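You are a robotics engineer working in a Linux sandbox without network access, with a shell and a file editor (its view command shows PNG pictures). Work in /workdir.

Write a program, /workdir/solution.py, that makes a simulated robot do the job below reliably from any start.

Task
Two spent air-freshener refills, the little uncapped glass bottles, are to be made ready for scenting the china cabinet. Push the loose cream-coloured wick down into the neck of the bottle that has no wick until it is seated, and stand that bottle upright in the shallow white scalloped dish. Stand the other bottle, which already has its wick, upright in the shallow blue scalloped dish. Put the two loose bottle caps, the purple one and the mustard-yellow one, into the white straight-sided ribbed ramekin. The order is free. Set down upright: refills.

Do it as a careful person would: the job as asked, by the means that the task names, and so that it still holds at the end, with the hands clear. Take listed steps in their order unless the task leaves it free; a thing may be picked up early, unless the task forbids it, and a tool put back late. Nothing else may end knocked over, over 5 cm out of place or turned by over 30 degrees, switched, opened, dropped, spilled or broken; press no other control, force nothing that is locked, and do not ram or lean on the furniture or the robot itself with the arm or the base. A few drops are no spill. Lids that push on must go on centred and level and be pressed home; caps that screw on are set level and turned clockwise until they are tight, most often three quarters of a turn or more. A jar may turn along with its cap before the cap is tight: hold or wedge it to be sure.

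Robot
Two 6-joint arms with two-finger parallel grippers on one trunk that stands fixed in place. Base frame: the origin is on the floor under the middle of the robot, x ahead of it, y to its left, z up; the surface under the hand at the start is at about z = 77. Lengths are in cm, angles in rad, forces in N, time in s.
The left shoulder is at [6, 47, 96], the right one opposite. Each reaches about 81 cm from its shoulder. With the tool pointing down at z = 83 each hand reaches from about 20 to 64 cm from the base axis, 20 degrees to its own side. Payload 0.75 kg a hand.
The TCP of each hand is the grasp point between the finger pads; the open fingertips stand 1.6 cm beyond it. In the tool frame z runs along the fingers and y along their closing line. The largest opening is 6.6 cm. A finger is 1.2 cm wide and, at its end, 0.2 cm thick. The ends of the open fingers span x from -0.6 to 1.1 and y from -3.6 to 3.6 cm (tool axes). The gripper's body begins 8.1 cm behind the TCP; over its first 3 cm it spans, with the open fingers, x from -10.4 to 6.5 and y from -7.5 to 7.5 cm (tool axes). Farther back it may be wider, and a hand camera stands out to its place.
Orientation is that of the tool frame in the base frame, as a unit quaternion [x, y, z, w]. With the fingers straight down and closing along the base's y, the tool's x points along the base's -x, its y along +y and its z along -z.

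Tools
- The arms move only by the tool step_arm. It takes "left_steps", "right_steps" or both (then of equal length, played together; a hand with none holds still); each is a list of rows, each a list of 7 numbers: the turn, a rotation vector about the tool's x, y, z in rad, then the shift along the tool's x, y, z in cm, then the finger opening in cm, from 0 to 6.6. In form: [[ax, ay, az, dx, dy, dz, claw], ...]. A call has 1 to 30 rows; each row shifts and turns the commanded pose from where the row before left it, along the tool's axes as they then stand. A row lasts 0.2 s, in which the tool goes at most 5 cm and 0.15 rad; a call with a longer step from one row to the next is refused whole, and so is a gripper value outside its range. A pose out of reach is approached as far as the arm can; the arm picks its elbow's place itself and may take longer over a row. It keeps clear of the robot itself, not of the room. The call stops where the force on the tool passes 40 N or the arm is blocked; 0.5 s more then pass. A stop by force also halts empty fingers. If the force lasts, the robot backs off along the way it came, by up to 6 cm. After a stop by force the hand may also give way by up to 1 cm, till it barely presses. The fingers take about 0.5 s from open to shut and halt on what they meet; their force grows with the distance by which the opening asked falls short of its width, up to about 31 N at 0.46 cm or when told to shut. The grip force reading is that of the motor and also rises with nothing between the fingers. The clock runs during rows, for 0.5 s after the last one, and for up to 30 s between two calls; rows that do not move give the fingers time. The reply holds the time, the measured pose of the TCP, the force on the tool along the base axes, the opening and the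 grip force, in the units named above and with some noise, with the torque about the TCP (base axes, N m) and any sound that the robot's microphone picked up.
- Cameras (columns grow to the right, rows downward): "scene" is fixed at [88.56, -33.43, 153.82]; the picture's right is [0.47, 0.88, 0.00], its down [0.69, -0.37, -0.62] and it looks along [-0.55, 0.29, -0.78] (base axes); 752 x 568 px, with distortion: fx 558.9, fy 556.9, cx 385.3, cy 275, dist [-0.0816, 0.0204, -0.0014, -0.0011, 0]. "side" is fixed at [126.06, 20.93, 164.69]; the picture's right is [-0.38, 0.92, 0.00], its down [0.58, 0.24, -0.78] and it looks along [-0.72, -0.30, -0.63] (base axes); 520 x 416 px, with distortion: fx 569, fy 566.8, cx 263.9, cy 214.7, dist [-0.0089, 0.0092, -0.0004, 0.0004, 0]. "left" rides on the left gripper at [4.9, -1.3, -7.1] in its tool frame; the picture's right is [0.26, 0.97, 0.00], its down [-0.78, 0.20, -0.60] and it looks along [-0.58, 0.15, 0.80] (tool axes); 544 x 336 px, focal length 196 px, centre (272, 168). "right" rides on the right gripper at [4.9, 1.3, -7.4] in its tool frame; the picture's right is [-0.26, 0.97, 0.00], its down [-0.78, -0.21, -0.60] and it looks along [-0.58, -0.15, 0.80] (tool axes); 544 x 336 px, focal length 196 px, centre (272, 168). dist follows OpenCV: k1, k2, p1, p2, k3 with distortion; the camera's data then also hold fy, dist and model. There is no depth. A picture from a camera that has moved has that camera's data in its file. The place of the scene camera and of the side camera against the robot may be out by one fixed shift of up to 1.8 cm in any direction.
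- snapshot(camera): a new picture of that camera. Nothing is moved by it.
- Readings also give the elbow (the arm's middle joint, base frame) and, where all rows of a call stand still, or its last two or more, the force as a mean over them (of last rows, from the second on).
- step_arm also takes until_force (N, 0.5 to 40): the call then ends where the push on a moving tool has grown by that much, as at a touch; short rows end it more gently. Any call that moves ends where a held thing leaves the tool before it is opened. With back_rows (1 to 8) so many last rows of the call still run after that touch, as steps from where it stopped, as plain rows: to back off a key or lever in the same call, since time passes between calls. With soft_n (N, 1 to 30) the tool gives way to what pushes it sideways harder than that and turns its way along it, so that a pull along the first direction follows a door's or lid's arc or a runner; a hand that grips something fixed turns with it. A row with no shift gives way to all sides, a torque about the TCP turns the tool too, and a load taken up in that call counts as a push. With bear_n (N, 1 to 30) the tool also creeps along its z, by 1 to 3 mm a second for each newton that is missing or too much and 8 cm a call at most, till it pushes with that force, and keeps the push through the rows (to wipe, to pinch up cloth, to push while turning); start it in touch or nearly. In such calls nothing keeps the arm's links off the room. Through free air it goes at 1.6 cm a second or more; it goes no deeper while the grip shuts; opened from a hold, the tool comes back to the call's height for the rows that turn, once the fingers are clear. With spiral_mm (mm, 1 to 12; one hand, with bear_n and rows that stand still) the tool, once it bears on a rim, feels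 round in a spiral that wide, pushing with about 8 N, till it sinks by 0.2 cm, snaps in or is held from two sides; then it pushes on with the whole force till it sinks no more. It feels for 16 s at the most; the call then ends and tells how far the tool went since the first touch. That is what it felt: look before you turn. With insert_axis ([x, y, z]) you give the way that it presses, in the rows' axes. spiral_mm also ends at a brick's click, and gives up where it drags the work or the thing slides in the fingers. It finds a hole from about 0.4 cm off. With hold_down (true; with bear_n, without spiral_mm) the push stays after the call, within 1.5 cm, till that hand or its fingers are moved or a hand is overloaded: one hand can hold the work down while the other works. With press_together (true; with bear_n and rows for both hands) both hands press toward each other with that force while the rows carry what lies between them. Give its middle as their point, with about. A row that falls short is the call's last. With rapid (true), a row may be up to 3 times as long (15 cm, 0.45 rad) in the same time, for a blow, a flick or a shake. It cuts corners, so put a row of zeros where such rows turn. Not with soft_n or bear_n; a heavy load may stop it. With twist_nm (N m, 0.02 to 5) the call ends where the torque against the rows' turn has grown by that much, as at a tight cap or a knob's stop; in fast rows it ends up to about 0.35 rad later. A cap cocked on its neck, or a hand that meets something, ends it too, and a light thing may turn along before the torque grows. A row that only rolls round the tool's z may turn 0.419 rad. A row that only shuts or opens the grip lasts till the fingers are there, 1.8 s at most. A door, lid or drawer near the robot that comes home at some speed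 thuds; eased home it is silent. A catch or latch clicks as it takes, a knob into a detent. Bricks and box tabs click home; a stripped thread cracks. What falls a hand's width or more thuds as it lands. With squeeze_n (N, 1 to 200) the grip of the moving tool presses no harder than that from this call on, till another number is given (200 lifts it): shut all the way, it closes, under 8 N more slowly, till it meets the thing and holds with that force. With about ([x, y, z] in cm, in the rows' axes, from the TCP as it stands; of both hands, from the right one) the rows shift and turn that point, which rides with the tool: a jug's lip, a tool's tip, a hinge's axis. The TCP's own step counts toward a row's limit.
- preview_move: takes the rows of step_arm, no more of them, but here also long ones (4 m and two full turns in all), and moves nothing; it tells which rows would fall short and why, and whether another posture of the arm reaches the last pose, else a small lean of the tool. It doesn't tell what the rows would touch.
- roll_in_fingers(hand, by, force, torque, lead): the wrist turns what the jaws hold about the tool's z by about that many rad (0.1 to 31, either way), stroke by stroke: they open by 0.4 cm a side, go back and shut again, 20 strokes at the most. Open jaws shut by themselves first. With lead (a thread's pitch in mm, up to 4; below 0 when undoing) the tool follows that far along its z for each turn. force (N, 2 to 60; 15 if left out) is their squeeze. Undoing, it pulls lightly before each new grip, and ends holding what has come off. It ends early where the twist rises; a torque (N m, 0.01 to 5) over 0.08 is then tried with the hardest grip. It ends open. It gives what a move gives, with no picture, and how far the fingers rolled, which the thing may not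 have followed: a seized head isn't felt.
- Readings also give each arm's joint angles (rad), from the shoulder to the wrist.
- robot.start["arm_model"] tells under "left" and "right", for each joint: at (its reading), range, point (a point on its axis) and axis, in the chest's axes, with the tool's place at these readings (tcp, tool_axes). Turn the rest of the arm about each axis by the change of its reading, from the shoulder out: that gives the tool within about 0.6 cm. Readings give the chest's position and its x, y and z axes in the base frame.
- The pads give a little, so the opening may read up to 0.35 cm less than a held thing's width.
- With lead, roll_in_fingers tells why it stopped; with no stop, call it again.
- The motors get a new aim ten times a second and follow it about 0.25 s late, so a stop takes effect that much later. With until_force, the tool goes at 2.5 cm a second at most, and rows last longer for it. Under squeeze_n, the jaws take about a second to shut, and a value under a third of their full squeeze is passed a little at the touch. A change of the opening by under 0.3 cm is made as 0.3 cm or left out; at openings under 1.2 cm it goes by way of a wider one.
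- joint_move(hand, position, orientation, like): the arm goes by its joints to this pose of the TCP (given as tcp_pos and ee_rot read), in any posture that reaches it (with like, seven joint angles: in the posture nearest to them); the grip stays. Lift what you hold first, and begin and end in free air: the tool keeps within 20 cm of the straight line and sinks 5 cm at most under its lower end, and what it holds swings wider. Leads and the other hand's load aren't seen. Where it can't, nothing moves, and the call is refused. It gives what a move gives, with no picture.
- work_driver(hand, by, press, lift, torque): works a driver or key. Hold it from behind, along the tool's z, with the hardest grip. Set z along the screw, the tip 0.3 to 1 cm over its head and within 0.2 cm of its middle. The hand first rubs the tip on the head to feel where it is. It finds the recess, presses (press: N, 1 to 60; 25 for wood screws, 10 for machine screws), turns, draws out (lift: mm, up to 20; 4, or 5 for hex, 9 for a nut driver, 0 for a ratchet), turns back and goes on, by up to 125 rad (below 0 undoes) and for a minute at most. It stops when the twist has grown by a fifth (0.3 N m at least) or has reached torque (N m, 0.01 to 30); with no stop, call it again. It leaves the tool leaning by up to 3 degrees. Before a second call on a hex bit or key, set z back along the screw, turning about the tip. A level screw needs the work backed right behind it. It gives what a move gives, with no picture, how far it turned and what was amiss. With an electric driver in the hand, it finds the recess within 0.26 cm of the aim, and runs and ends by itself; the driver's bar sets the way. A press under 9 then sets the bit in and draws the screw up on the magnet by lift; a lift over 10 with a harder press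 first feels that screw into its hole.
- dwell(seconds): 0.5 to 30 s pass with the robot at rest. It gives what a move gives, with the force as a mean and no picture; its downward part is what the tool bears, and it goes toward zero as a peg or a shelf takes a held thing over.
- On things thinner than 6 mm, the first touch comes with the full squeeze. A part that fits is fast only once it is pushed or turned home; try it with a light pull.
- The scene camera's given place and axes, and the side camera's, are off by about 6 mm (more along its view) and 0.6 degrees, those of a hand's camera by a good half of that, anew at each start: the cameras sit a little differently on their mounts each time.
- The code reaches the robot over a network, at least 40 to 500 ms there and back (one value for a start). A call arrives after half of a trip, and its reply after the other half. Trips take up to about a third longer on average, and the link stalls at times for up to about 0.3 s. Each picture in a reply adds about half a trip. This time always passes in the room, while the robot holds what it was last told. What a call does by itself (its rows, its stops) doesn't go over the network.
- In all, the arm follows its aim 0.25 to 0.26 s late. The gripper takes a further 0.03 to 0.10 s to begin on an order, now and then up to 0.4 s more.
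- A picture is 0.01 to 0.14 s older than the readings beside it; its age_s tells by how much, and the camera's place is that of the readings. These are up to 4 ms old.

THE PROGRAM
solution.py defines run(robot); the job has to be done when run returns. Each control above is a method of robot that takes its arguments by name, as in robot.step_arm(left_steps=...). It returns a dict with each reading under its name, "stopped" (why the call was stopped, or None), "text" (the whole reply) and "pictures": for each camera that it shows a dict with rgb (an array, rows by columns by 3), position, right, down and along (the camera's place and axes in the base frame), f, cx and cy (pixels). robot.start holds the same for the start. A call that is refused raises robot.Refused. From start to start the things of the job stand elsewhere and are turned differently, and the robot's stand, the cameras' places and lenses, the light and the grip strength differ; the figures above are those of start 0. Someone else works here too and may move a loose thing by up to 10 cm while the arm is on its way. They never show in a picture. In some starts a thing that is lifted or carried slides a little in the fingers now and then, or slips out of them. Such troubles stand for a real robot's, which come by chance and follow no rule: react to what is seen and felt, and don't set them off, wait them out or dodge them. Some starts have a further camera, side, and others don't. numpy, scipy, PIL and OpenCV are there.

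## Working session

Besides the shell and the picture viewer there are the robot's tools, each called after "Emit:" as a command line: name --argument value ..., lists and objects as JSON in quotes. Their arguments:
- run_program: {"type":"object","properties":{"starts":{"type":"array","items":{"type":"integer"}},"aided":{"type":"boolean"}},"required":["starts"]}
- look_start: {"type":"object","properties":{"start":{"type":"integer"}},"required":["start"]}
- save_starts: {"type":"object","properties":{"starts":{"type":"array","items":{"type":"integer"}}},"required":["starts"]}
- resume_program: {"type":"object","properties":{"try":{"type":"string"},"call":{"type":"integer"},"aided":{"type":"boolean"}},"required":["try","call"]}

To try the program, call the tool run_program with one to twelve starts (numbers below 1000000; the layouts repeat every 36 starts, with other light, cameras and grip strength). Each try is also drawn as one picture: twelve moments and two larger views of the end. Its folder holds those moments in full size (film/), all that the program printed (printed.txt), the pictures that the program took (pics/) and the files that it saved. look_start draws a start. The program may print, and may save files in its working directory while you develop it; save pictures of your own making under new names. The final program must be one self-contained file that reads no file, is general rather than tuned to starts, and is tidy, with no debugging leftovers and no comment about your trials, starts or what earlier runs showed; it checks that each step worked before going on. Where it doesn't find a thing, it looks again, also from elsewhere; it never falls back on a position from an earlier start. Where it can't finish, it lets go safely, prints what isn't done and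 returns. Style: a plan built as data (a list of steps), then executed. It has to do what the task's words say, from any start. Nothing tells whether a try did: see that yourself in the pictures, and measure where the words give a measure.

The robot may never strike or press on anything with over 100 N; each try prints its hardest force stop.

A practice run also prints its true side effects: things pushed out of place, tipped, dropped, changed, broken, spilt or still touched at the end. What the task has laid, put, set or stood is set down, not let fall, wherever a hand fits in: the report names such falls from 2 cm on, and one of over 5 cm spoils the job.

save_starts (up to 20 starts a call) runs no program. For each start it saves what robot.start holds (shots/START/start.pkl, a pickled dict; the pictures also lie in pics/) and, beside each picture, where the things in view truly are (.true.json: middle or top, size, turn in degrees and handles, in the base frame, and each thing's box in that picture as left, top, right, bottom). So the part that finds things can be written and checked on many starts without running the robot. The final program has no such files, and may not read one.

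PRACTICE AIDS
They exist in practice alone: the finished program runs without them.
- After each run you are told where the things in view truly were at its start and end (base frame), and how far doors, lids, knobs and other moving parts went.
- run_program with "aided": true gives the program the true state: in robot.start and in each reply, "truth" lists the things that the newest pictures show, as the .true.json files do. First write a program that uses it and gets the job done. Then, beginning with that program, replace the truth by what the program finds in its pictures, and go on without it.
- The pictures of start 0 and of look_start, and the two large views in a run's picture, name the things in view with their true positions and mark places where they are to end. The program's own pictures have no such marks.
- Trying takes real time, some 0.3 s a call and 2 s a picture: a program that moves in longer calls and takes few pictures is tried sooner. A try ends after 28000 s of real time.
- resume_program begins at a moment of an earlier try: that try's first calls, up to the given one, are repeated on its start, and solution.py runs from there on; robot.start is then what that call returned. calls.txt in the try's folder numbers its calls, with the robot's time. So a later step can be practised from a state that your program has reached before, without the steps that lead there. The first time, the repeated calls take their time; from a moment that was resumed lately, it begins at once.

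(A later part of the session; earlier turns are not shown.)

View /workdir/view/c.png

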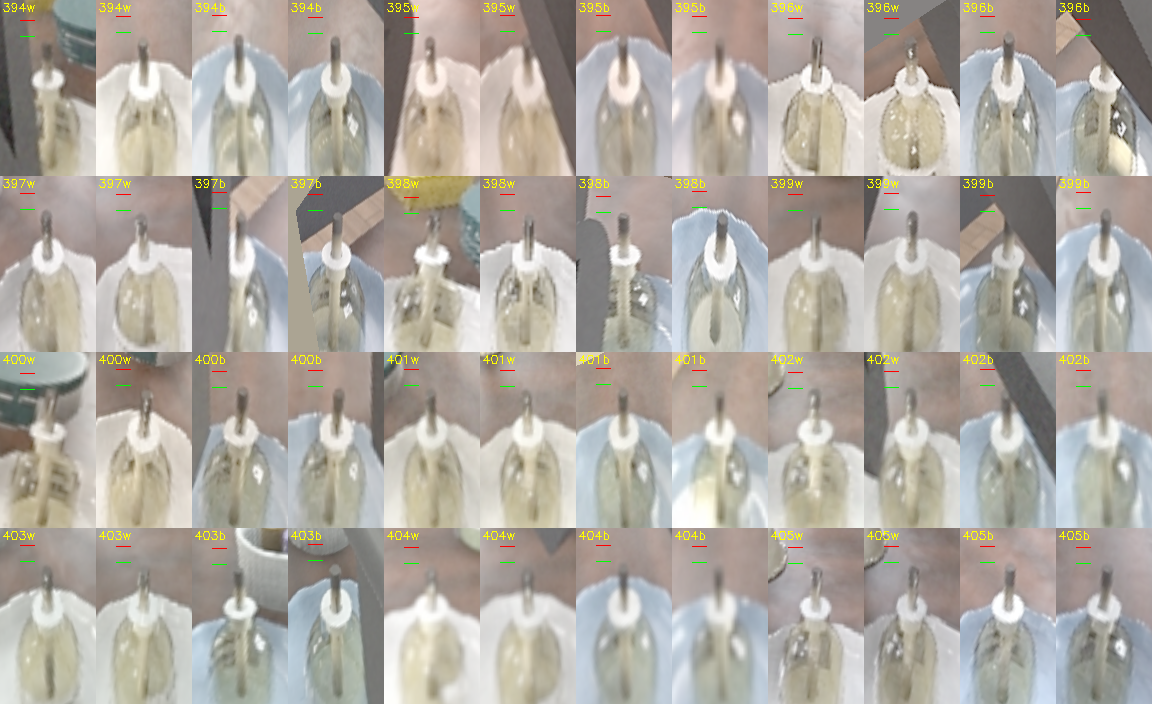

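Emit:
run_program --starts '[406,407,408,409,410,411,412,413,414,415,416,417]'

```text
start 406: the program ran to its end; ended at 931 s after 520 calls; force stops 0; side effects: none; picture: runs/040_start406/film.png
truly, at the start (base frame, cm): vanilla refill bottle middle [50.9, -36.1, 80.0], turned 32.0 degrees; white scent dish middle [53.3, -16.0, 78.0], turned -90.0 degrees; lavender refill bottle middle [41.0, -14.0, 80.0], turned 180.0 degrees; blue scent dish middle [35.3, -1.5, 78.0], turned -165.0 degrees; lavender refill cap middle [38.7, -21.7, 79.0], turned -128.0 degrees; ramekin middle [48.4, 14.1, 79.3], turned 72.0 degrees; vanilla refill cap middle [62.3, -19.1, 79.0], turned 172.0 degrees; lavender wick middle [41.0, -14.0, 81.5], turned 180.0 degrees; vanilla wick middle [34.0, -20.0, 77.3], turned 180.0 degrees; polish lid middle [65.0, -4.0, 80.3], turned -90.0 degrees; warmer switch middle [51.5, -58.1, 79.3], turned to -12.0 degrees (shut -12.0, open 12.0); polishing sponge middle [63.5, 10.0, 78.6]; silver polish tub middle [65.0, -4.0, 78.8], turned -90.0 degrees; candle warmer middle [58.2, -58.0, 78.7], turned 180.0 degrees; serving spoon middle [51.0, 37.0, 78.1], turned -92.0 degrees
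truly, at the end (base frame, cm): vanilla refill bottle middle [53.4, -15.8, 80.4], turned 53.0 degrees; white scent dish middle [53.3, -16.0, 78.0], turned -90.0 degrees; lavender refill bottle middle [35.5, -1.4, 80.4], turned -165.0 degrees; blue scent dish middle [35.3, -1.5, 78.0], turned -165.0 degrees; lavender refill cap middle [50.3, 13.9, 79.8], turned -60.0 degrees; ramekin middle [48.1, 13.5, 79.3], turned 76.0 degrees; vanilla refill cap middle [48.0, 12.7, 79.8], turned -118.0 degrees; warmer switch middle [51.5, -58.1, 79.3], turned to -12.0 degrees (shut -12.0, open 12.0); serving spoon middle [51.0, 37.0, 78.1], turned -92.0 degrees; candle warmer middle [58.2, -58.0, 78.7], turned 180.0 degrees
truly, parts that move: warmer switch turns from -12 (shut) to 12 (open) degrees: -12 at the start, -12 to -12 on the way, -12 at the end; lamp button slides from 0 (shut) to 4 (open) mm: -0 at the start, -0 to -0 on the way, -0 at the end
Done: put the purple cap into the ramekin.
Done: put the yellow cap into the ramekin.
Done: stand the bottle that had its wick in the blue dish.
Done: seat the loose wick in the bare bottle.
Done: stand the other bottle in the white dish.

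start 407: the program ran to its end; ended at 786 s after 525 calls; force stops 0; side effects: none; picture: runs/040_start407/film.png
truly, at the start (base frame, cm): vanilla refill bottle middle [50.6, -29.9, 80.0], turned 95.0 degrees; white scent dish middle [74.3, -21.7, 78.0], turned 14.0 degrees; lavender refill bottle middle [51.0, -14.0, 80.0], turned 180.0 degrees; blue scent dish middle [37.7, 6.8, 78.0], turned 126.0 degrees; lavender refill cap middle [36.0, -12.4, 79.0], turned -84.0 degrees; ramekin middle [55.7, 14.8, 79.3], turned 142.0 degrees; vanilla refill cap middle [71.2, -34.9, 79.0], turned 73.0 degrees; vanilla wick middle [44.0, -20.0, 77.3], turned 180.0 degrees; lavender wick middle [51.0, -14.0, 81.5], turned 180.0 degrees; warmer switch middle [61.5, -58.1, 79.3], turned to -12.0 degrees (shut -12.0, open 12.0); polish lid middle [75.0, -4.0, 80.3], turned -90.0 degrees; polishing sponge middle [73.5, 10.0, 78.6]
truly, at the end (base frame, cm): vanilla refill bottle middle [74.9, -21.3, 80.4], turned 60.0 degrees; white scent dish middle [74.3, -21.7, 78.0], turned 14.0 degrees; lavender refill bottle middle [37.8, 7.0, 80.4], turned -174.0 degrees; blue scent dish middle [37.7, 6.8, 78.0], turned 126.0 degrees; lavender refill cap middle [57.0, 13.8, 79.8], turned -55.0 degrees; ramekin middle [55.4, 14.9, 79.3], turned 141.0 degrees; vanilla refill cap middle [54.3, 15.5, 79.8], turned -170.0 degrees; warmer switch middle [61.5, -58.1, 79.3], turned to -12.0 degrees (shut -12.0, open 12.0); serving spoon middle [61.0, 37.0, 78.1], turned -92.0 degrees
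truly, parts that move: warmer switch turns from -12 (shut) to 12 (open) degrees: -12 at the start, -12 to -12 on the way, -12 at the end; cloth drawer slides from 0 (shut) to 280 (open) mm: 0 at the start, 0 to 0 on the way, 0 at the end; lamp button slides from 0 (shut) to 4 (open) mm: -0 at the start, -0 to -0 on the way, -0 at the end
Done: put the purple cap into the ramekin.
Done: put the yellow cap into the ramekin.
Done: stand the bottle that had its wick in the blue dish.
Done: seat the loose wick in the bare bottle.
Done: stand the other bottle in the white dish.

start 408: the program ran to its end; ended at 667 s after 440 calls; force stops 0; side effects: none; picture: runs/040_start408/film.png
truly, at the start (base frame, cm): vanilla refill bottle middle [48.8, -29.9, 80.0], turned -157.0 degrees; white scent dish middle [62.5, -21.9, 78.0], turned -20.0 degrees; lavender refill bottle middle [41.0, -19.0, 80.0], turned 180.0 degrees; blue scent dish middle [34.2, 3.2, 78.0], turned 2.0 degrees; lavender refill cap middle [27.1, -9.5, 79.0], turned 11.0 degrees; ramekin middle [47.6, 4.8, 79.3], turned -80.0 degrees; vanilla refill cap middle [64.6, -33.4, 79.0], turned -22.0 degrees; lavender wick middle [41.0, -19.0, 81.5], turned 180.0 degrees; vanilla wick middle [34.0, -25.0, 77.3], turned 180.0 degrees; warmer switch middle [51.5, -63.1, 79.3], turned to -12.0 degrees (shut -12.0, open 12.0); polishing sponge middle [63.5, 5.0, 78.6]; serving spoon middle [51.0, 32.0, 78.1], turned -92.0 degrees; polish lid middle [65.0, -9.0, 80.3], turned -90.0 degrees
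truly, at the end (base frame, cm): vanilla refill bottle middle [63.1, -21.8, 80.4], turned -115.0 degrees; white scent dish middle [62.5, -21.9, 78.0], turned -20.0 degrees; lavender refill bottle middle [34.6, 3.6, 80.4], turned -156.0 degrees; blue scent dish middle [34.2, 3.2, 78.0], turned 2.0 degrees; lavender refill cap middle [49.0, 3.5, 79.8], turned 32.0 degrees; ramekin middle [47.8, 5.0, 79.3], turned -81.0 degrees; vanilla refill cap middle [48.6, 7.4, 79.8], turned -2.0 degrees; warmer switch middle [51.5, -63.1, 79.3], turned to -12.0 degrees (shut -12.0, open 12.0); serving spoon middle [51.0, 32.0, 78.1], turned -92.0 degrees; candle warmer middle [58.2, -63.0, 78.7], turned 180.0 degrees
truly, parts that move: warmer switch turns from -12 (shut) to 12 (open) degrees: -12 at the start, -12 to -12 on the way, -12 at the end
Done: put the purple cap into the ramekin.
Done: put the yellow cap into the ramekin.
Done: stand the bottle that had its wick in the blue dish.
Done: seat the loose wick in the bare bottle.
Done: stand the other bottle in the white dish.

start 409: the program ran to its end; ended at 875 s after 477 calls; force stops 0; side effects: none; picture: runs/040_start409/film.png
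truly, at the start (base frame, cm): vanilla refill bottle middle [53.8, -36.3, 80.0], turned 19.0 degrees; white scent dish middle [48.0, -24.0, 78.0], turned 179.0 degrees; lavender refill bottle middle [46.0, -14.0, 80.0], turned 180.0 degrees; blue scent dish middle [37.5, 8.8, 78.0], turned 109.0 degrees; lavender refill cap middle [32.0, -19.3, 79.0], turned -69.0 degrees; ramekin middle [57.4, 5.0, 79.3], turned -29.0 degrees; vanilla refill cap middle [64.5, -32.0, 79.0], turned -39.0 degrees; lavender wick middle [46.0, -14.0, 81.5], turned 180.0 degrees; vanilla wick middle [39.0, -20.0, 77.3], turned 180.0 degrees; warmer switch middle [56.5, -58.1, 79.3], turned to -12.0 degrees (shut -12.0, open 12.0); candle warmer middle [63.2, -58.0, 78.7], turned 180.0 degrees; refill drawer middle [42.4, -17.0, 67.6], slid to 0.0 (shut 0.0, open 28.0)
truly, at the end (base frame, cm): vanilla refill bottle middle [48.0, -24.2, 80.4], turned 33.0 degrees; white scent dish middle [48.0, -24.0, 78.0], turned 179.0 degrees; lavender refill bottle middle [38.2, 8.8, 80.4], turned 124.0 degrees; blue scent dish middle [37.5, 8.8, 78.0], turned 109.0 degrees; lavender refill cap middle [58.2, 2.3, 79.8], turned -91.0 degrees; ramekin middle [57.4, 4.5, 79.3], turned -21.0 degrees; vanilla refill cap middle [56.2, 5.4, 79.8], turned 11.0 degrees; vanilla wick middle [48.0, -24.2, 81.9], turned 23.0 degrees; warmer switch middle [56.5, -58.1, 79.3], turned to -12.0 degrees (shut -12.0, open 12.0); serving spoon middle [56.0, 37.0, 78.1], turned -92.0 degrees; cloth drawer middle [42.5, 35.0, 67.6], slid to 0.0 (shut 0.0, open 28.0); candle warmer middle [63.2, -58.0, 78.7], turned 180.0 degrees
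truly, parts that move: warmer switch turns from -12 (shut) to 12 (open) degrees: -12 at the start, -12 to -12 on the way, -12 at the end; refill drawer slides from 0 (shut) to 280 (open) mm: 0 at the start, 0 to 0 on the way, 0 at the end; cloth drawer slides from 0 (shut) to 280 (open) mm: 0 at the start, 0 to 0 on the way, 0 at the end; lamp button slides from 0 (shut) to 4 (open) mm: -0 at the start, -0 to -0 on the way, -0 at the end
Done: put the purple cap into the ramekin.
Done: put the yellow cap into the ramekin.
Done: stand the bottle that had its wick in the blue dish.
Done: seat the loose wick in the bare bottle.
Done: stand the other bottle in the white dish.

start 410: the program ran to its end; ended at 692 s after 382 calls; force stops 0; side effects: none; picture: runs/040_start410/film.png
truly, at the start (base frame, cm): vanilla refill bottle middle [49.4, -25.4, 80.0], turned 131.0 degrees; white scent dish middle [62.5, -17.8, 78.0], turned -178.0 degrees; lavender refill bottle middle [46.0, -14.0, 80.0], turned 180.0 degrees; blue scent dish middle [31.0, 0.6, 78.0], turned -35.0 degrees; lavender refill cap middle [32.5, -22.1, 79.0], turned 33.0 degrees; ramekin middle [57.4, 3.5, 79.3], turned 173.0 degrees; vanilla refill cap middle [65.8, -28.2, 79.0], turned -122.0 degrees; lavender wick middle [46.0, -14.0, 81.5], turned 180.0 degrees; vanilla wick middle [39.0, -20.0, 77.3], turned 180.0 degrees
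truly, at the end (base frame, cm): vanilla refill bottle middle [62.8, -17.7, 80.4], turned 88.0 degrees; white scent dish middle [62.5, -17.8, 78.0], turned -178.0 degrees; lavender refill bottle middle [31.4, 1.0, 80.4], turned -156.0 degrees; blue scent dish middle [31.0, 0.6, 78.0], turned -35.0 degrees; lavender refill cap middle [57.6, 5.1, 79.8], turned -6.0 degrees; ramekin middle [56.9, 3.4, 79.3], turned 172.0 degrees; vanilla refill cap middle [56.0, 2.6, 79.8], turned -137.0 degrees; warmer switch middle [56.5, -58.1, 79.3], turned to -12.0 degrees (shut -12.0, open 12.0); serving spoon middle [56.0, 37.0, 78.1], turned -92.0 degrees; candle warmer middle [63.2, -58.0, 78.7], turned 180.0 degrees
truly, parts that move: warmer switch turns from -12 (shut) to 12 (open) degrees: -12 at the start, -12 to -12 on the way, -12 at the end; refill drawer slides from 0 (shut) to 280 (open) mm: 0 at the start, 0 to 0 on the way, 0 at the end
Done: put the purple cap into the ramekin.
Done: put the yellow cap into the ramekin.
Done: stand the bottle that had its wick in the blue dish.
Done: seat the loose wick in the bare bottle.
Done: stand the other bottle in the white dish.

start 411: the program ran to its end; ended at 829 s after 537 calls; force stops 0; side effects: none; picture: runs/040_start411/film.png
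truly, at the start (base frame, cm): vanilla refill bottle middle [52.5, -37.9, 80.0], turned -37.0 degrees; white scent dish middle [73.6, -23.1, 78.0], turned -99.0 degrees; lavender refill bottle middle [51.0, -14.0, 80.0], turned -180.0 degrees; blue scent dish middle [39.4, 5.6, 78.0], turned -23.0 degrees; lavender refill cap middle [36.3, -8.0, 79.0], turned -115.0 degrees; ramekin middle [55.5, 12.2, 79.3], turned -125.0 degrees; vanilla refill cap middle [64.8, -26.1, 79.0], turned -85.0 degrees; vanilla wick middle [44.0, -20.0, 77.3], turned -180.0 degrees; lavender wick middle [51.0, -14.0, 81.5], turned -180.0 degrees; refill drawer middle [47.4, -17.0, 67.6], slid to 0.0 (shut 0.0, open 28.0)
truly, at the end (base frame, cm): vanilla refill bottle middle [74.0, -23.2, 80.4], turned -80.0 degrees; white scent dish middle [73.6, -23.1, 78.0], turned -99.0 degrees; lavender refill bottle middle [39.7, 5.7, 80.4], turned -142.0 degrees; blue scent dish middle [39.4, 5.6, 78.0], turned -23.0 degrees; lavender refill cap middle [56.5, 11.3, 79.8], turned -88.0 degrees; ramekin middle [54.9, 12.5, 79.3], turned -127.0 degrees; vanilla refill cap middle [53.8, 13.1, 79.8], turned 23.0 degrees; warmer switch middle [61.5, -58.1, 79.3], turned to -12.0 degrees (shut -12.0, open 12.0); serving spoon middle [61.0, 37.0, 78.1], turned -92.0 degrees
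truly, parts that move: refill drawer slides from 0 (shut) to 280 (open) mm: 0 at the start, 0 to 0 on the way, 0 at the end; cloth drawer slides from 0 (shut) to 280 (open) mm: 0 at the start, 0 to 0 on the way, 0 at the end; warmer switch turns from -12 (shut) to 12 (open) degrees: -12 at the start, -12 to -12 on the way, -12 at the end; lamp button slides from 0 (shut) to 4 (open) mm: -0 at the start, -0 to -0 on the way, -0 at the end; spray bottle trigger turns from 0 (shut) to 20 (open) degrees: -0 at the start, -0 to -0 on the way, -0 at the end
Done: put the purple cap into the ramekin.
Done: put the yellow cap into the ramekin.
Done: stand the bottle that had its wick in the blue dish.
Done: seat the loose wick in the bare bottle.
Done: stand the other bottle in the white dish.

start 412: the program ran to its end; ended at 701 s after 484 calls; force stops 0; side effects: none; picture: runs/040_start412/film.png
truly, at the start (base frame, cm): vanilla refill bottle middle [53.3, -17.5, 80.0], turned -51.0 degrees; white scent dish middle [59.1, -30.4, 78.0], turned -25.0 degrees; lavender refill bottle middle [46.0, -14.0, 80.0], turned 180.0 degrees; blue scent dish middle [35.4, 1.2, 78.0], turned 62.0 degrees; lavender refill cap middle [29.2, -14.0, 79.0], turned -133.0 degrees; ramekin middle [55.8, -4.8, 79.3], turned 175.0 degrees; vanilla refill cap middle [71.1, -23.1, 79.0], turned -145.0 degrees; lavender wick middle [46.0, -14.0, 81.5], turned 180.0 degrees; vanilla wick middle [39.0, -20.0, 77.3], turned 180.0 degrees; polish lid middle [70.0, -4.0, 80.3], turned -90.0 degrees; polishing sponge middle [68.5, 10.0, 78.6]; silver polish tub middle [70.0, -4.0, 78.8], turned -90.0 degrees; serving spoon middle [56.0, 37.0, 78.1], turned -92.0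 degrees
truly, at the end (base frame, cm): vanilla refill bottle middle [59.6, -30.6, 80.4], turned -62.0 degrees; white scent dish middle [59.1, -30.4, 78.0], turned -25.0 degrees; lavender refill bottle middle [35.8, 1.5, 80.4], turned -160.0 degrees; blue scent dish middle [35.4, 1.2, 78.0], turned 62.0 degrees; lavender refill cap middle [56.7, -3.7, 79.8], turned 164.0 degrees; ramekin middle [55.5, -4.9, 79.3], turned 174.0 degrees; vanilla refill cap middle [54.0, -4.9, 79.8], turned -158.0 degrees; warmer switch middle [56.5, -58.1, 79.3], turned to -12.0 degrees (shut -12.0, open 12.0); vanilla wick middle [59.6, -30.6, 81.9], turned 83.0 degrees; serving spoon middle [56.0, 37.0, 78.1], turned -92.0 degrees; candle warmer middle [63.2, -58.0, 78.7], turned 180.0 degrees
truly, parts that move: warmer switch turns from -12 (shut) to 12 (open) degrees: -12 at the start, -12 to -12 on the way, -12 at the end
Done: put the purple cap into the ramekin.
Done: put the yellow cap into the ramekin.
Done: stand the bottle that had its wick in the blue dish.
Done: seat the loose wick in the bare bottle.
Done: stand the other bottle in the white dish.

start 413: the program ran to its end; ended at 655 s after 402 calls; force stops 0; side effects: none; picture: runs/040_start413/film.png
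truly, at the start (base frame, cm): vanilla refill bottle middle [44.2, -32.3, 80.0], turned 7.0 degrees; white scent dish middle [72.8, -17.8, 78.0], turned -115.0 degrees; lavender refill bottle middle [46.0, -14.0, 80.0], turned 180.0 degrees; blue scent dish middle [32.6, -7.5, 78.0], turned -165.0 degrees; lavender refill cap middle [29.2, -19.3, 79.0], turned 122.0 degrees; ramekin middle [49.0, 2.9, 79.3], turned 5.0 degrees; vanilla refill cap middle [66.4, -34.0, 79.0], turned 59.0 degrees; lavender wick middle [46.0, -14.0, 81.5], turned 180.0 degrees; vanilla wick middle [39.0, -20.0, 77.3], turned 180.0 degrees; polishing sponge middle [68.5, 10.0, 78.6]; polish lid middle [70.0, -4.0, 80.3], turned -90.0 degrees; silver polish tub middle [70.0, -4.0, 78.8], turned -90.0 degrees; warmer switch middle [56.5, -58.1, 79.3], turned to -12.0 degrees (shut -12.0, open 12.0); serving spoon middle [56.0, 37.0, 78.1], turned -92.0 degrees
truly, at the end (base frame, cm): vanilla refill bottle middle [72.9, -17.5, 80.4], turned -33.0 degrees; white scent dish middle [72.8, -17.8, 78.0], turned -115.0 degrees; lavender refill bottle middle [32.6, -7.1, 80.4], turned -162.0 degrees; blue scent dish middle [32.6, -7.5, 78.0], turned -165.0 degrees; lavender refill cap middle [48.2, 4.7, 79.8], turned 113.0 degrees; ramekin middle [48.4, 2.7, 79.3], turned 8.0 degrees; vanilla refill cap middle [48.1, 1.7, 79.8], turned 122.0 degrees; warmer switch middle [56.5, -58.1, 79.3], turned to -12.0 degrees (shut -12.0, open 12.0); serving spoon middle [56.0, 37.0, 78.1], turned -92.0 degrees; candle warmer middle [63.2, -58.0, 78.7], turned 180.0 degrees
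truly, parts that move: warmer switch turns from -12 (shut) to 12 (open) degrees: -12 at the start, -12 to -12 on the way, -12 at the end; lamp button slides from 0 (shut) to 4 (open) mm: -0 at the start, -0 to -0 on the way, -0 at the end
Done: put the purple cap into the ramekin.
Done: put the yellow cap into the ramekin.
Done: stand the bottle that had its wick in the blue dish.
Done: seat the loose wick in the bare bottle.
Done: stand the other bottle in the white dish.

start 414: the program ran to its end; ended at 599 s after 388 calls; force stops 0; side effects: none; picture: runs/040_start414/film.png
truly, at the start (base frame, cm): vanilla refill bottle middle [41.9, -26.1, 80.0], turned 108.0 degrees; white scent dish middle [54.6, -30.1, 78.0], turned 115.0 degrees; lavender refill bottle middle [41.0, -14.0, 80.0], turned 180.0 degrees; blue scent dish middle [35.7, -1.0, 78.0], turned 164.0 degrees; lavender refill cap middle [28.4, -19.0, 79.0], turned -13.0 degrees; ramekin middle [52.1, 5.0, 79.3], turned -180.0 degrees; vanilla refill cap middle [64.8, -21.7, 79.0], turned -79.0 degrees; lavender wick middle [41.0, -14.0, 81.5], turned 180.0 degrees; vanilla wick middle [34.0, -20.0, 77.3], turned 180.0 degrees; warmer switch middle [51.5, -58.1, 79.3], turned to -12.0 degrees (shut -12.0, open 12.0); candle warmer middle [58.2, -58.0, 78.7], turned 180.0 degrees; fig candle lid middle [78.0, -42.0, 84.7], turned -95.0 degrees; cedar candle lid middle [79.0, -31.0, 84.7], turned -95.0 degrees; polish lid middle [65.0, -4.0, 80.3], turned -90.0 degrees; silver polish tub middle [65.0, -4.0, 78.8], turned -90.0 degrees; polishing sponge middle [63.5, 10.0, 78.6]
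truly, at the end (base frame, cm): vanilla refill bottle middle [54.8, -29.7, 80.4], turned 93.0 degrees; white scent dish middle [54.5, -29.8, 78.0], turned 115.0 degrees; lavender refill bottle middle [36.2, -0.7, 80.4], turned -165.0 degrees; blue scent dish middle [35.7, -1.0, 78.0], turned 164.0 degrees; lavender refill cap middle [53.2, 6.7, 79.8], turned -66.0 degrees; ramekin middle [51.6, 5.1, 79.3], turned 180.0 degrees; vanilla refill cap middle [50.8, 4.2, 79.8], turned -31.0 degrees; warmer switch middle [51.5, -58.1, 79.3], turned to -12.0 degrees (shut -12.0, open 12.0); vanilla wick middle [54.8, -29.7, 81.9], turned 146.0 degrees; serving spoon middle [51.0, 37.0, 78.1], turned -92.0 degrees; candle warmer middle [58.2, -58.0, 78.7], turned 180.0 degrees
truly, parts that move: warmer switch turns from -12 (shut) to 12 (open) degrees: -12 at the start, -12 to -12 on the way, -12 at the end; lamp button slides from 0 (shut) to 4 (open) mm: -0 at the start, -0 to -0 on the way, -0 at the end
Done: put the purple cap into the ramekin.
Done: put the yellow cap into the ramekin.
Done: stand the bottle that had its wick in the blue dish.
Done: seat the loose wick in the bare bottle.
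Done: stand the other bottle in the white dish.

start 415: the program ran to its end; ended at 678 s after 474 calls; force stops 0; side effects: none; picture: runs/040_start415/film.png
truly, at the start (base frame, cm): vanilla refill bottle middle [33.6, -38.2, 80.0], turned -127.0 degrees; white scent dish middle [65.8, -26.2, 78.0], turned -90.0 degrees; lavender refill bottle middle [41.0, -14.0, 80.0], turned -180.0 degrees; blue scent dish middle [36.6, 10.2, 78.0], turned 25.0 degrees; lavender refill cap middle [30.7, -15.1, 79.0], turned 105.0 degrees; ramekin middle [53.1, -2.8, 79.3], turned -78.0 degrees; vanilla refill cap middle [54.9, -33.4, 79.0], turned -128.0 degrees; lavender wick middle [41.0, -14.0, 81.5], turned -180.0 degrees; vanilla wick middle [34.0, -20.0, 77.3], turned -180.0 degrees; warmer switch middle [51.5, -58.1, 79.3], turned to -12.0 degrees (shut -12.0, open 12.0); polish lid middle [65.0, -4.0, 80.3], turned -90.0 degrees; polishing sponge middle [63.5, 10.0, 78.6]; silver polish tub middle [65.0, -4.0, 78.8], turned -90.0 degrees
truly, at the end (base frame, cm): vanilla refill bottle middle [66.3, -26.3, 80.4], turned -167.0 degrees; white scent dish middle [65.8, -26.2, 78.0], turned -90.0 degrees; lavender refill bottle middle [37.0, 10.3, 80.4], turned 172.0 degrees; blue scent dish middle [36.6, 10.2, 78.0], turned 25.0 degrees; lavender refill cap middle [54.4, -1.7, 79.8], turned 145.0 degrees; ramekin middle [52.9, -2.8, 79.3], turned -80.0 degrees; vanilla refill cap middle [51.5, -3.0, 79.8], turned -180.0 degrees; warmer switch middle [51.5, -58.1, 79.3], turned to -12.0 degrees (shut -12.0, open 12.0); serving spoon middle [51.0, 37.0, 78.1], turned -92.0 degrees; candle warmer middle [58.2, -58.0, 78.7], turned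 180.0 degrees; lavender wick middle [37.0, 10.3, 81.9], turned 172.0 degrees
truly, parts that move: warmer switch turns from -12 (shut) to 12 (open) degrees: -12 at the start, -12 to -12 on the way, -12 at the end; lamp button slides from 0 (shut) to 4 (open) mm: -0 at the start, -0 to -0 on the way, -0 at the end
Done: put the purple cap into the ramekin.
Done: put the yellow cap into the ramekin.
Done: stand the bottle that had its wick in the blue dish.
Done: seat the loose wick in the bare bottle.
Done: stand the other bottle in the white dish.

start 416: the program ran to its end; ended at 769 s after 464 calls; force stops 0; side effects: none; picture: runs/040_start416/film.png
truly, at the start (base frame, cm): vanilla refill bottle middle [53.6, -31.8, 80.0], turned -171.0 degrees; white scent dish middle [58.3, -16.6, 78.0], turned 176.0 degrees; lavender refill bottle middle [41.0, -14.0, 80.0], turned 180.0 degrees; blue scent dish middle [32.7, 11.3, 78.0], turned 137.0 degrees; lavender refill cap middle [27.7, -20.7, 79.0], turned -146.0 degrees; ramekin middle [51.6, 5.0, 79.3], turned 149.0 degrees; vanilla refill cap middle [44.2, -32.6, 79.0], turned -2.0 degrees; lavender wick middle [41.0, -14.0, 81.5], turned 180.0 degrees; vanilla wick middle [34.0, -20.0, 77.3], turned 180.0 degrees; polish lid middle [65.0, -4.0, 80.3], turned -90.0 degrees; polishing sponge middle [63.5, 10.0, 78.6]
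truly, at the end (base frame, cm): vanilla refill bottle middle [58.5, -16.2, 80.4], turned -123.0 degrees; white scent dish middle [58.3, -16.6, 78.0], turned 176.0 degrees; lavender refill bottle middle [32.5, 11.5, 80.4], turned -133.0 degrees; blue scent dish middle [32.7, 11.3, 78.0], turned 137.0 degrees; lavender refill cap middle [51.6, 6.4, 79.8], turned 163.0 degrees; ramekin middle [50.9, 5.0, 79.3], turned 146.0 degrees; vanilla refill cap middle [49.9, 4.1, 79.8], turned 76.0 degrees; warmer switch middle [51.5, -58.1, 79.3], turned to -12.0 degrees (shut -12.0, open 12.0); serving spoon middle [51.0, 37.0, 78.1], turned -92.0 degrees; candle warmer middle [58.2, -58.0, 78.7], turned 180.0 degrees; lavender wick middle [32.5, 11.5, 81.9], turned -133.0 degrees
truly, parts that move: warmer switch turns from -12 (shut) to 12 (open) degrees: -12 at the start, -12 to -12 on the way, -12 at the end; lamp button slides from 0 (shut) to 4 (open) mm: -0 at the start, -0 to -0 on the way, -0 at the end
Done: put the purple cap into the ramekin.
Done: put the yellow cap into the ramekin.
Done: stand the bottle that had its wick in the blue dish.
Done: seat the loose wick in the bare bottle.
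Done: stand the other bottle in the white dish.

start 417: the program ran to its end; ended at 724 s after 463 calls; force stops 0; side effects: none; picture: runs/040_start417/film.png
truly, at the start (base frame, cm): vanilla refill bottle middle [47.2, -20.3, 80.0], turned -67.0 degrees; white scent dish middle [58.4, -19.4, 78.0], turned -162.0 degrees; lavender refill bottle middle [46.0, -14.0, 80.0], turned 180.0 degrees; blue scent dish middle [33.9, 9.7, 78.0], turned 78.0 degrees; lavender refill cap middle [31.6, -21.0, 79.0], turned 122.0 degrees; ramekin middle [57.1, 2.1, 79.3], turned 82.0 degrees; vanilla refill cap middle [70.1, -26.8, 79.0], turned -8.0 degrees; lavender wick middle [46.0, -14.0, 81.5], turned 180.0 degrees; vanilla wick middle [39.0, -20.0, 77.3], turned 180.0 degrees; warmer switch middle [56.5, -58.1, 79.3], turned to -12.0 degrees (shut -12.0, open 12.0); candle warmer middle [63.2, -58.0, 78.7], turned 180.0 degrees; polish lid middle [70.0, -4.0, 80.3], turned -90.0 degrees; polishing sponge middle [68.5, 10.0, 78.6]; silver polish tub middle [70.0, -4.0, 78.8], turned -90.0 degrees; serving spoon middle [56.0, 37.0, 78.1], turned -92.0 degrees
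truly, at the end (base frame, cm): vanilla refill bottle middle [59.0, -19.5, 80.4], turned -76.0 degrees; white scent dish middle [58.4, -19.4, 78.0], turned -162.0 degrees; lavender refill bottle middle [34.4, 10.2, 80.4], turned 162.0 degrees; blue scent dish middle [33.9, 9.7, 78.0], turned 78.0 degrees; lavender refill cap middle [58.9, 2.9, 79.8], turned 72.0 degrees; ramekin middle [57.1, 1.8, 79.3], turned 81.0 degrees; vanilla refill cap middle [56.5, 1.0, 79.8], turned 52.0 degrees; warmer switch middle [56.5, -58.1, 79.3], turned to -12.0 degrees (shut -12.0, open 12.0); serving spoon middle [56.0, 37.0, 78.1], turned -92.0 degrees; lavender wick middle [34.4, 10.2, 81.9], turned 162.0 degrees; candle warmer middle [63.2, -58.0, 78.7], turned 180.0 degrees
truly, parts that move: warmer switch turns from -12 (shut) to 12 (open) degrees: -12 at the start, -12 to -12 on the way, -12 at the end
Done: put the purple cap into the ramekin.
Done: put the yellow cap into the ramekin.
Done: stand the bottle that had its wick in the blue dish.
Done: seat the loose wick in the bare bottle.
Done: stand the other bottle in the white dish.
```

```bash
cd /workdir/dev; python - <<'E'
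import json
d={406:(53.3,-16,35.3,-1.5),407:(74.3,-21.7,37.7,6.8),408:(62.5,-21.9,34.2,3.2),409:(48,-24,37.5,8.8),410:(62.5,-17.8,31,0.6),411:(73.6,-23.1,39.4,5.6),412:(59.1,-30.4,35.4,1.2),413:(72.8,-17.8,32.6,-7.5),414:(54.5,-29.8,35.7,-1),415:(65.8,-26.2,36.6,10.2),416:(58.3,-16.6,32.7,11.3),417:(58.4,-19.4,33.9,9.7)}
json.dump({f'040_start{k}':{'white dish':list(v[:2]),'blue dish':list(v[2:])} for k,v in d.items()},open('/tmp/ends.json','w'))
E
python t57.py $(for n in $(seq 406 417); do echo 040_start$n; done)
cd /workdir/runs; echo "--- lines other than Done:"; grep -v '^Done' 039_*/printed.txt 040_*/printed.txt | head -30
echo "--- sounds / slips in the call logs:"; head -3 040_start406/calls.txt; grep -il -E 'thud|crack|left the|slip' 039_*/calls.txt 040_*/calls.txt
echo "--- file checks:"; cmp /workdir/solution.py /workdir/dev/final_b.py && echo same; grep -n -E '^(import|from) ' /workdir/solution.py; grep -n -E 'open\(|imread|imwrite|pickle|json|truth|np\.(load|save)' /workdir/solution.py; grep -n 'print(' /workdir/solution.py
```

```text
--- lines other than Done:
--- sounds / slips in the call logs:
1 5.5 s step_arm
2 6.8 s step_arm
3 9.5 s step_arm
--- file checks:
same
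9:from copy import copy
10:from dataclasses import dataclass, field, replace
11:from itertools import product
12:from typing import Callable
14:import cv2
15:import numpy as np
16:from scipy.optimize import least_squares
17:from scipy.spatial.transform import Rotation
1155:        print(f"{type(fault).__name__}: {fault}.")
1870:        print(f"{'Done' if step.done(job) else 'NOT DONE'}: {step.words}.")
```

View /workdir/runs/040_start406/film.png

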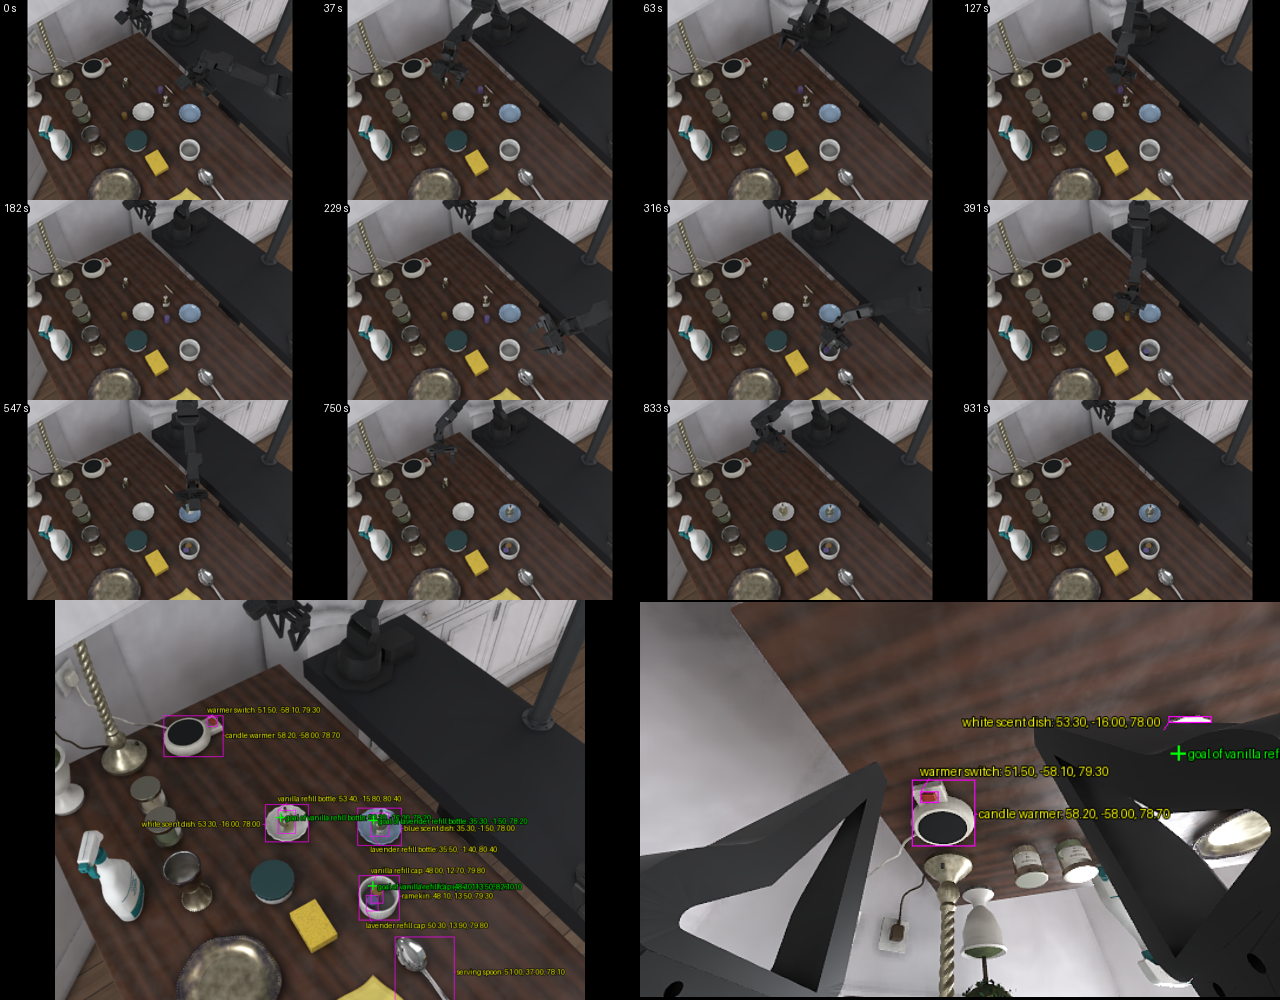

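View /workdir/view/c.png

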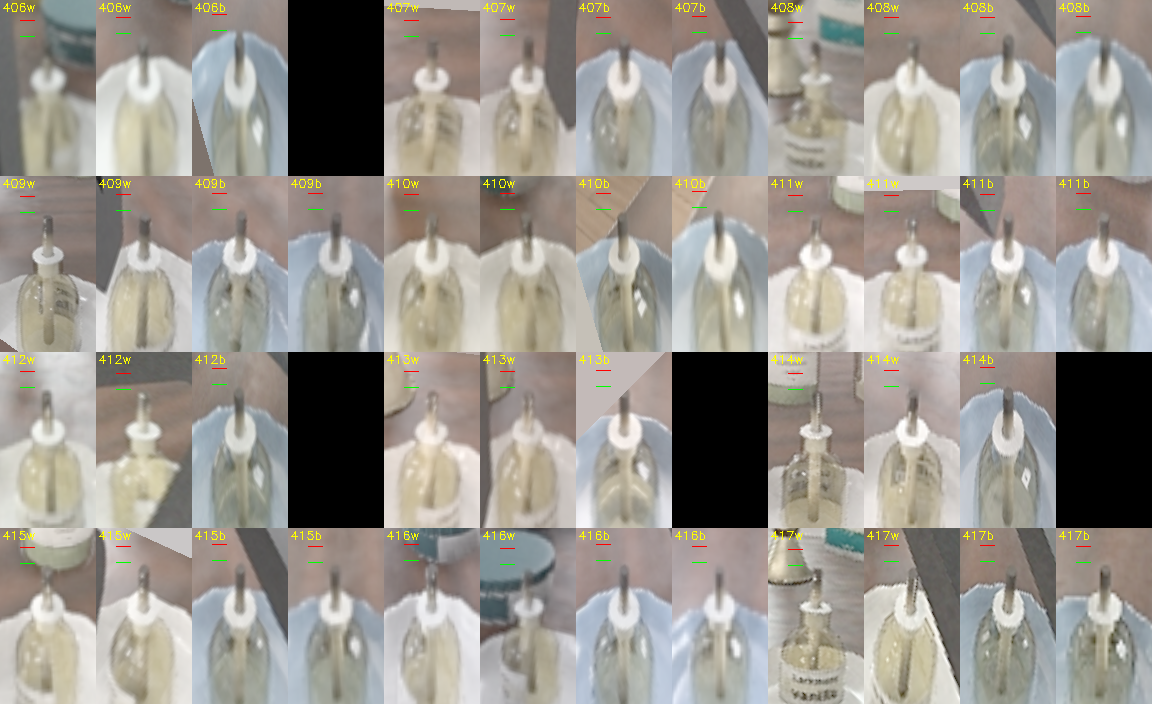

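```bash
cd /workdir; sed -n 1145,1160p solution.py; sed -n 1800,1870p solution.py
```

```text
            (36, -24, 96, -0.2, 1.2, 0.5), (36, -36, 95, 0.1, 1.25, 0), (44, -38, 97, 0.6, 0.3, 0),
            (52, -32, 98, 1.2, -0.3, 0), (46, -32, 98, 1.2, -0.55, 0)]
PARKED = (30, -47, 105, 0, 0.1, 0)


def attempt(action, *arguments):
    """Tells whether an action ran through. Whatever stops it is printed, so that the hands can still be made safe."""
    try:
        action(*arguments)
    except Exception as fault:
        print(f"{type(fault).__name__}: {fault}.")
        return False
    return True


def kind_of(name):
        """Set down on the spot what is still held, loosen the fingers and rise."""
        if arm.held:
            arm.lower(arm.at_height(arm.goal, TABLE + 1), 0.4)
            self.let_go(arm, TABLE)
        if not arm.claw:
            arm.grip(min(arm.opening + 1.25, OPEN))
        arm.go(arm.at_height(arm.goal, max(CLEAR_LEVEL + 2, arm.tcp[2])), step=1.0)
        arm.hop(arm.command)

    def make_safe(self):
        """Put back whatever is still held, and lift the open hand clear."""
        for arm in self.arms:
            if arm.held:
                attempt(self.put_back, arm)
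            attempt(self.withdraw, arm)


# ---------------------------------------------------------------- the plan

@dataclass(frozen=True)
class Step:
    """One step: its words, a skill, the check that it has worked, the thing, where it goes, and an earlier step."""
    words: str
    skill: Callable
    check: Callable
    thing: str
    goal: str
    after: "Step" = None

    def done(self, job):
        return self.check(job, self.thing, self.goal)

    def execute(self, job):
        self.skill(job, self.thing, self.goal)
        if not self.done(job):
            raise Trouble(f"failed to {self.words}")


SEAT_WICK = Step("seat the loose wick in the bare bottle", Job.fit_wick, Job.is_seated, "wick", "bare bottle")
PLAN = [
    Step("put the purple cap into the ramekin", Job.put, Job.is_in, "purple cap", "ramekin"),
    Step("put the yellow cap into the ramekin", Job.put, Job.is_in, "yellow cap", "ramekin"),
    Step("stand the bottle that had its wick in the blue dish", Job.put, Job.is_in, "wicked bottle", "blue dish"),
    SEAT_WICK,
    Step("stand the other bottle in the white dish", Job.put, Job.is_in, "bare bottle", "white dish", after=SEAT_WICK),
]
TRIES = 7


def run(robot):
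    """Work through the plan until a fresh look at the whole table leaves nothing to do, or the tries are used up."""
    def pending(step):
        return step is not None and tries[step] < TRIES and not step.done(job)

    def work():
        for step in sorted(PLAN, key=lambda step: tries[step] // 2):
            if pending(step) and not pending(step.after):
                tries[step] += 1
                step.execute(job)

    job, tries = Job(robot), dict.fromkeys(PLAN, 0)
    for _ in range(TRIES * len(PLAN)):
        looked = attempt(job.take_stock)
        if looked and not any(map(pending, PLAN)):
            break
        if not (looked and attempt(work)):
            job.make_safe()
    for arm in job.arms:
        attempt(job.park, arm)
    for step in PLAN:
        print(f"{'Done' if step.done(job) else 'NOT DONE'}: {step.words}.")
```

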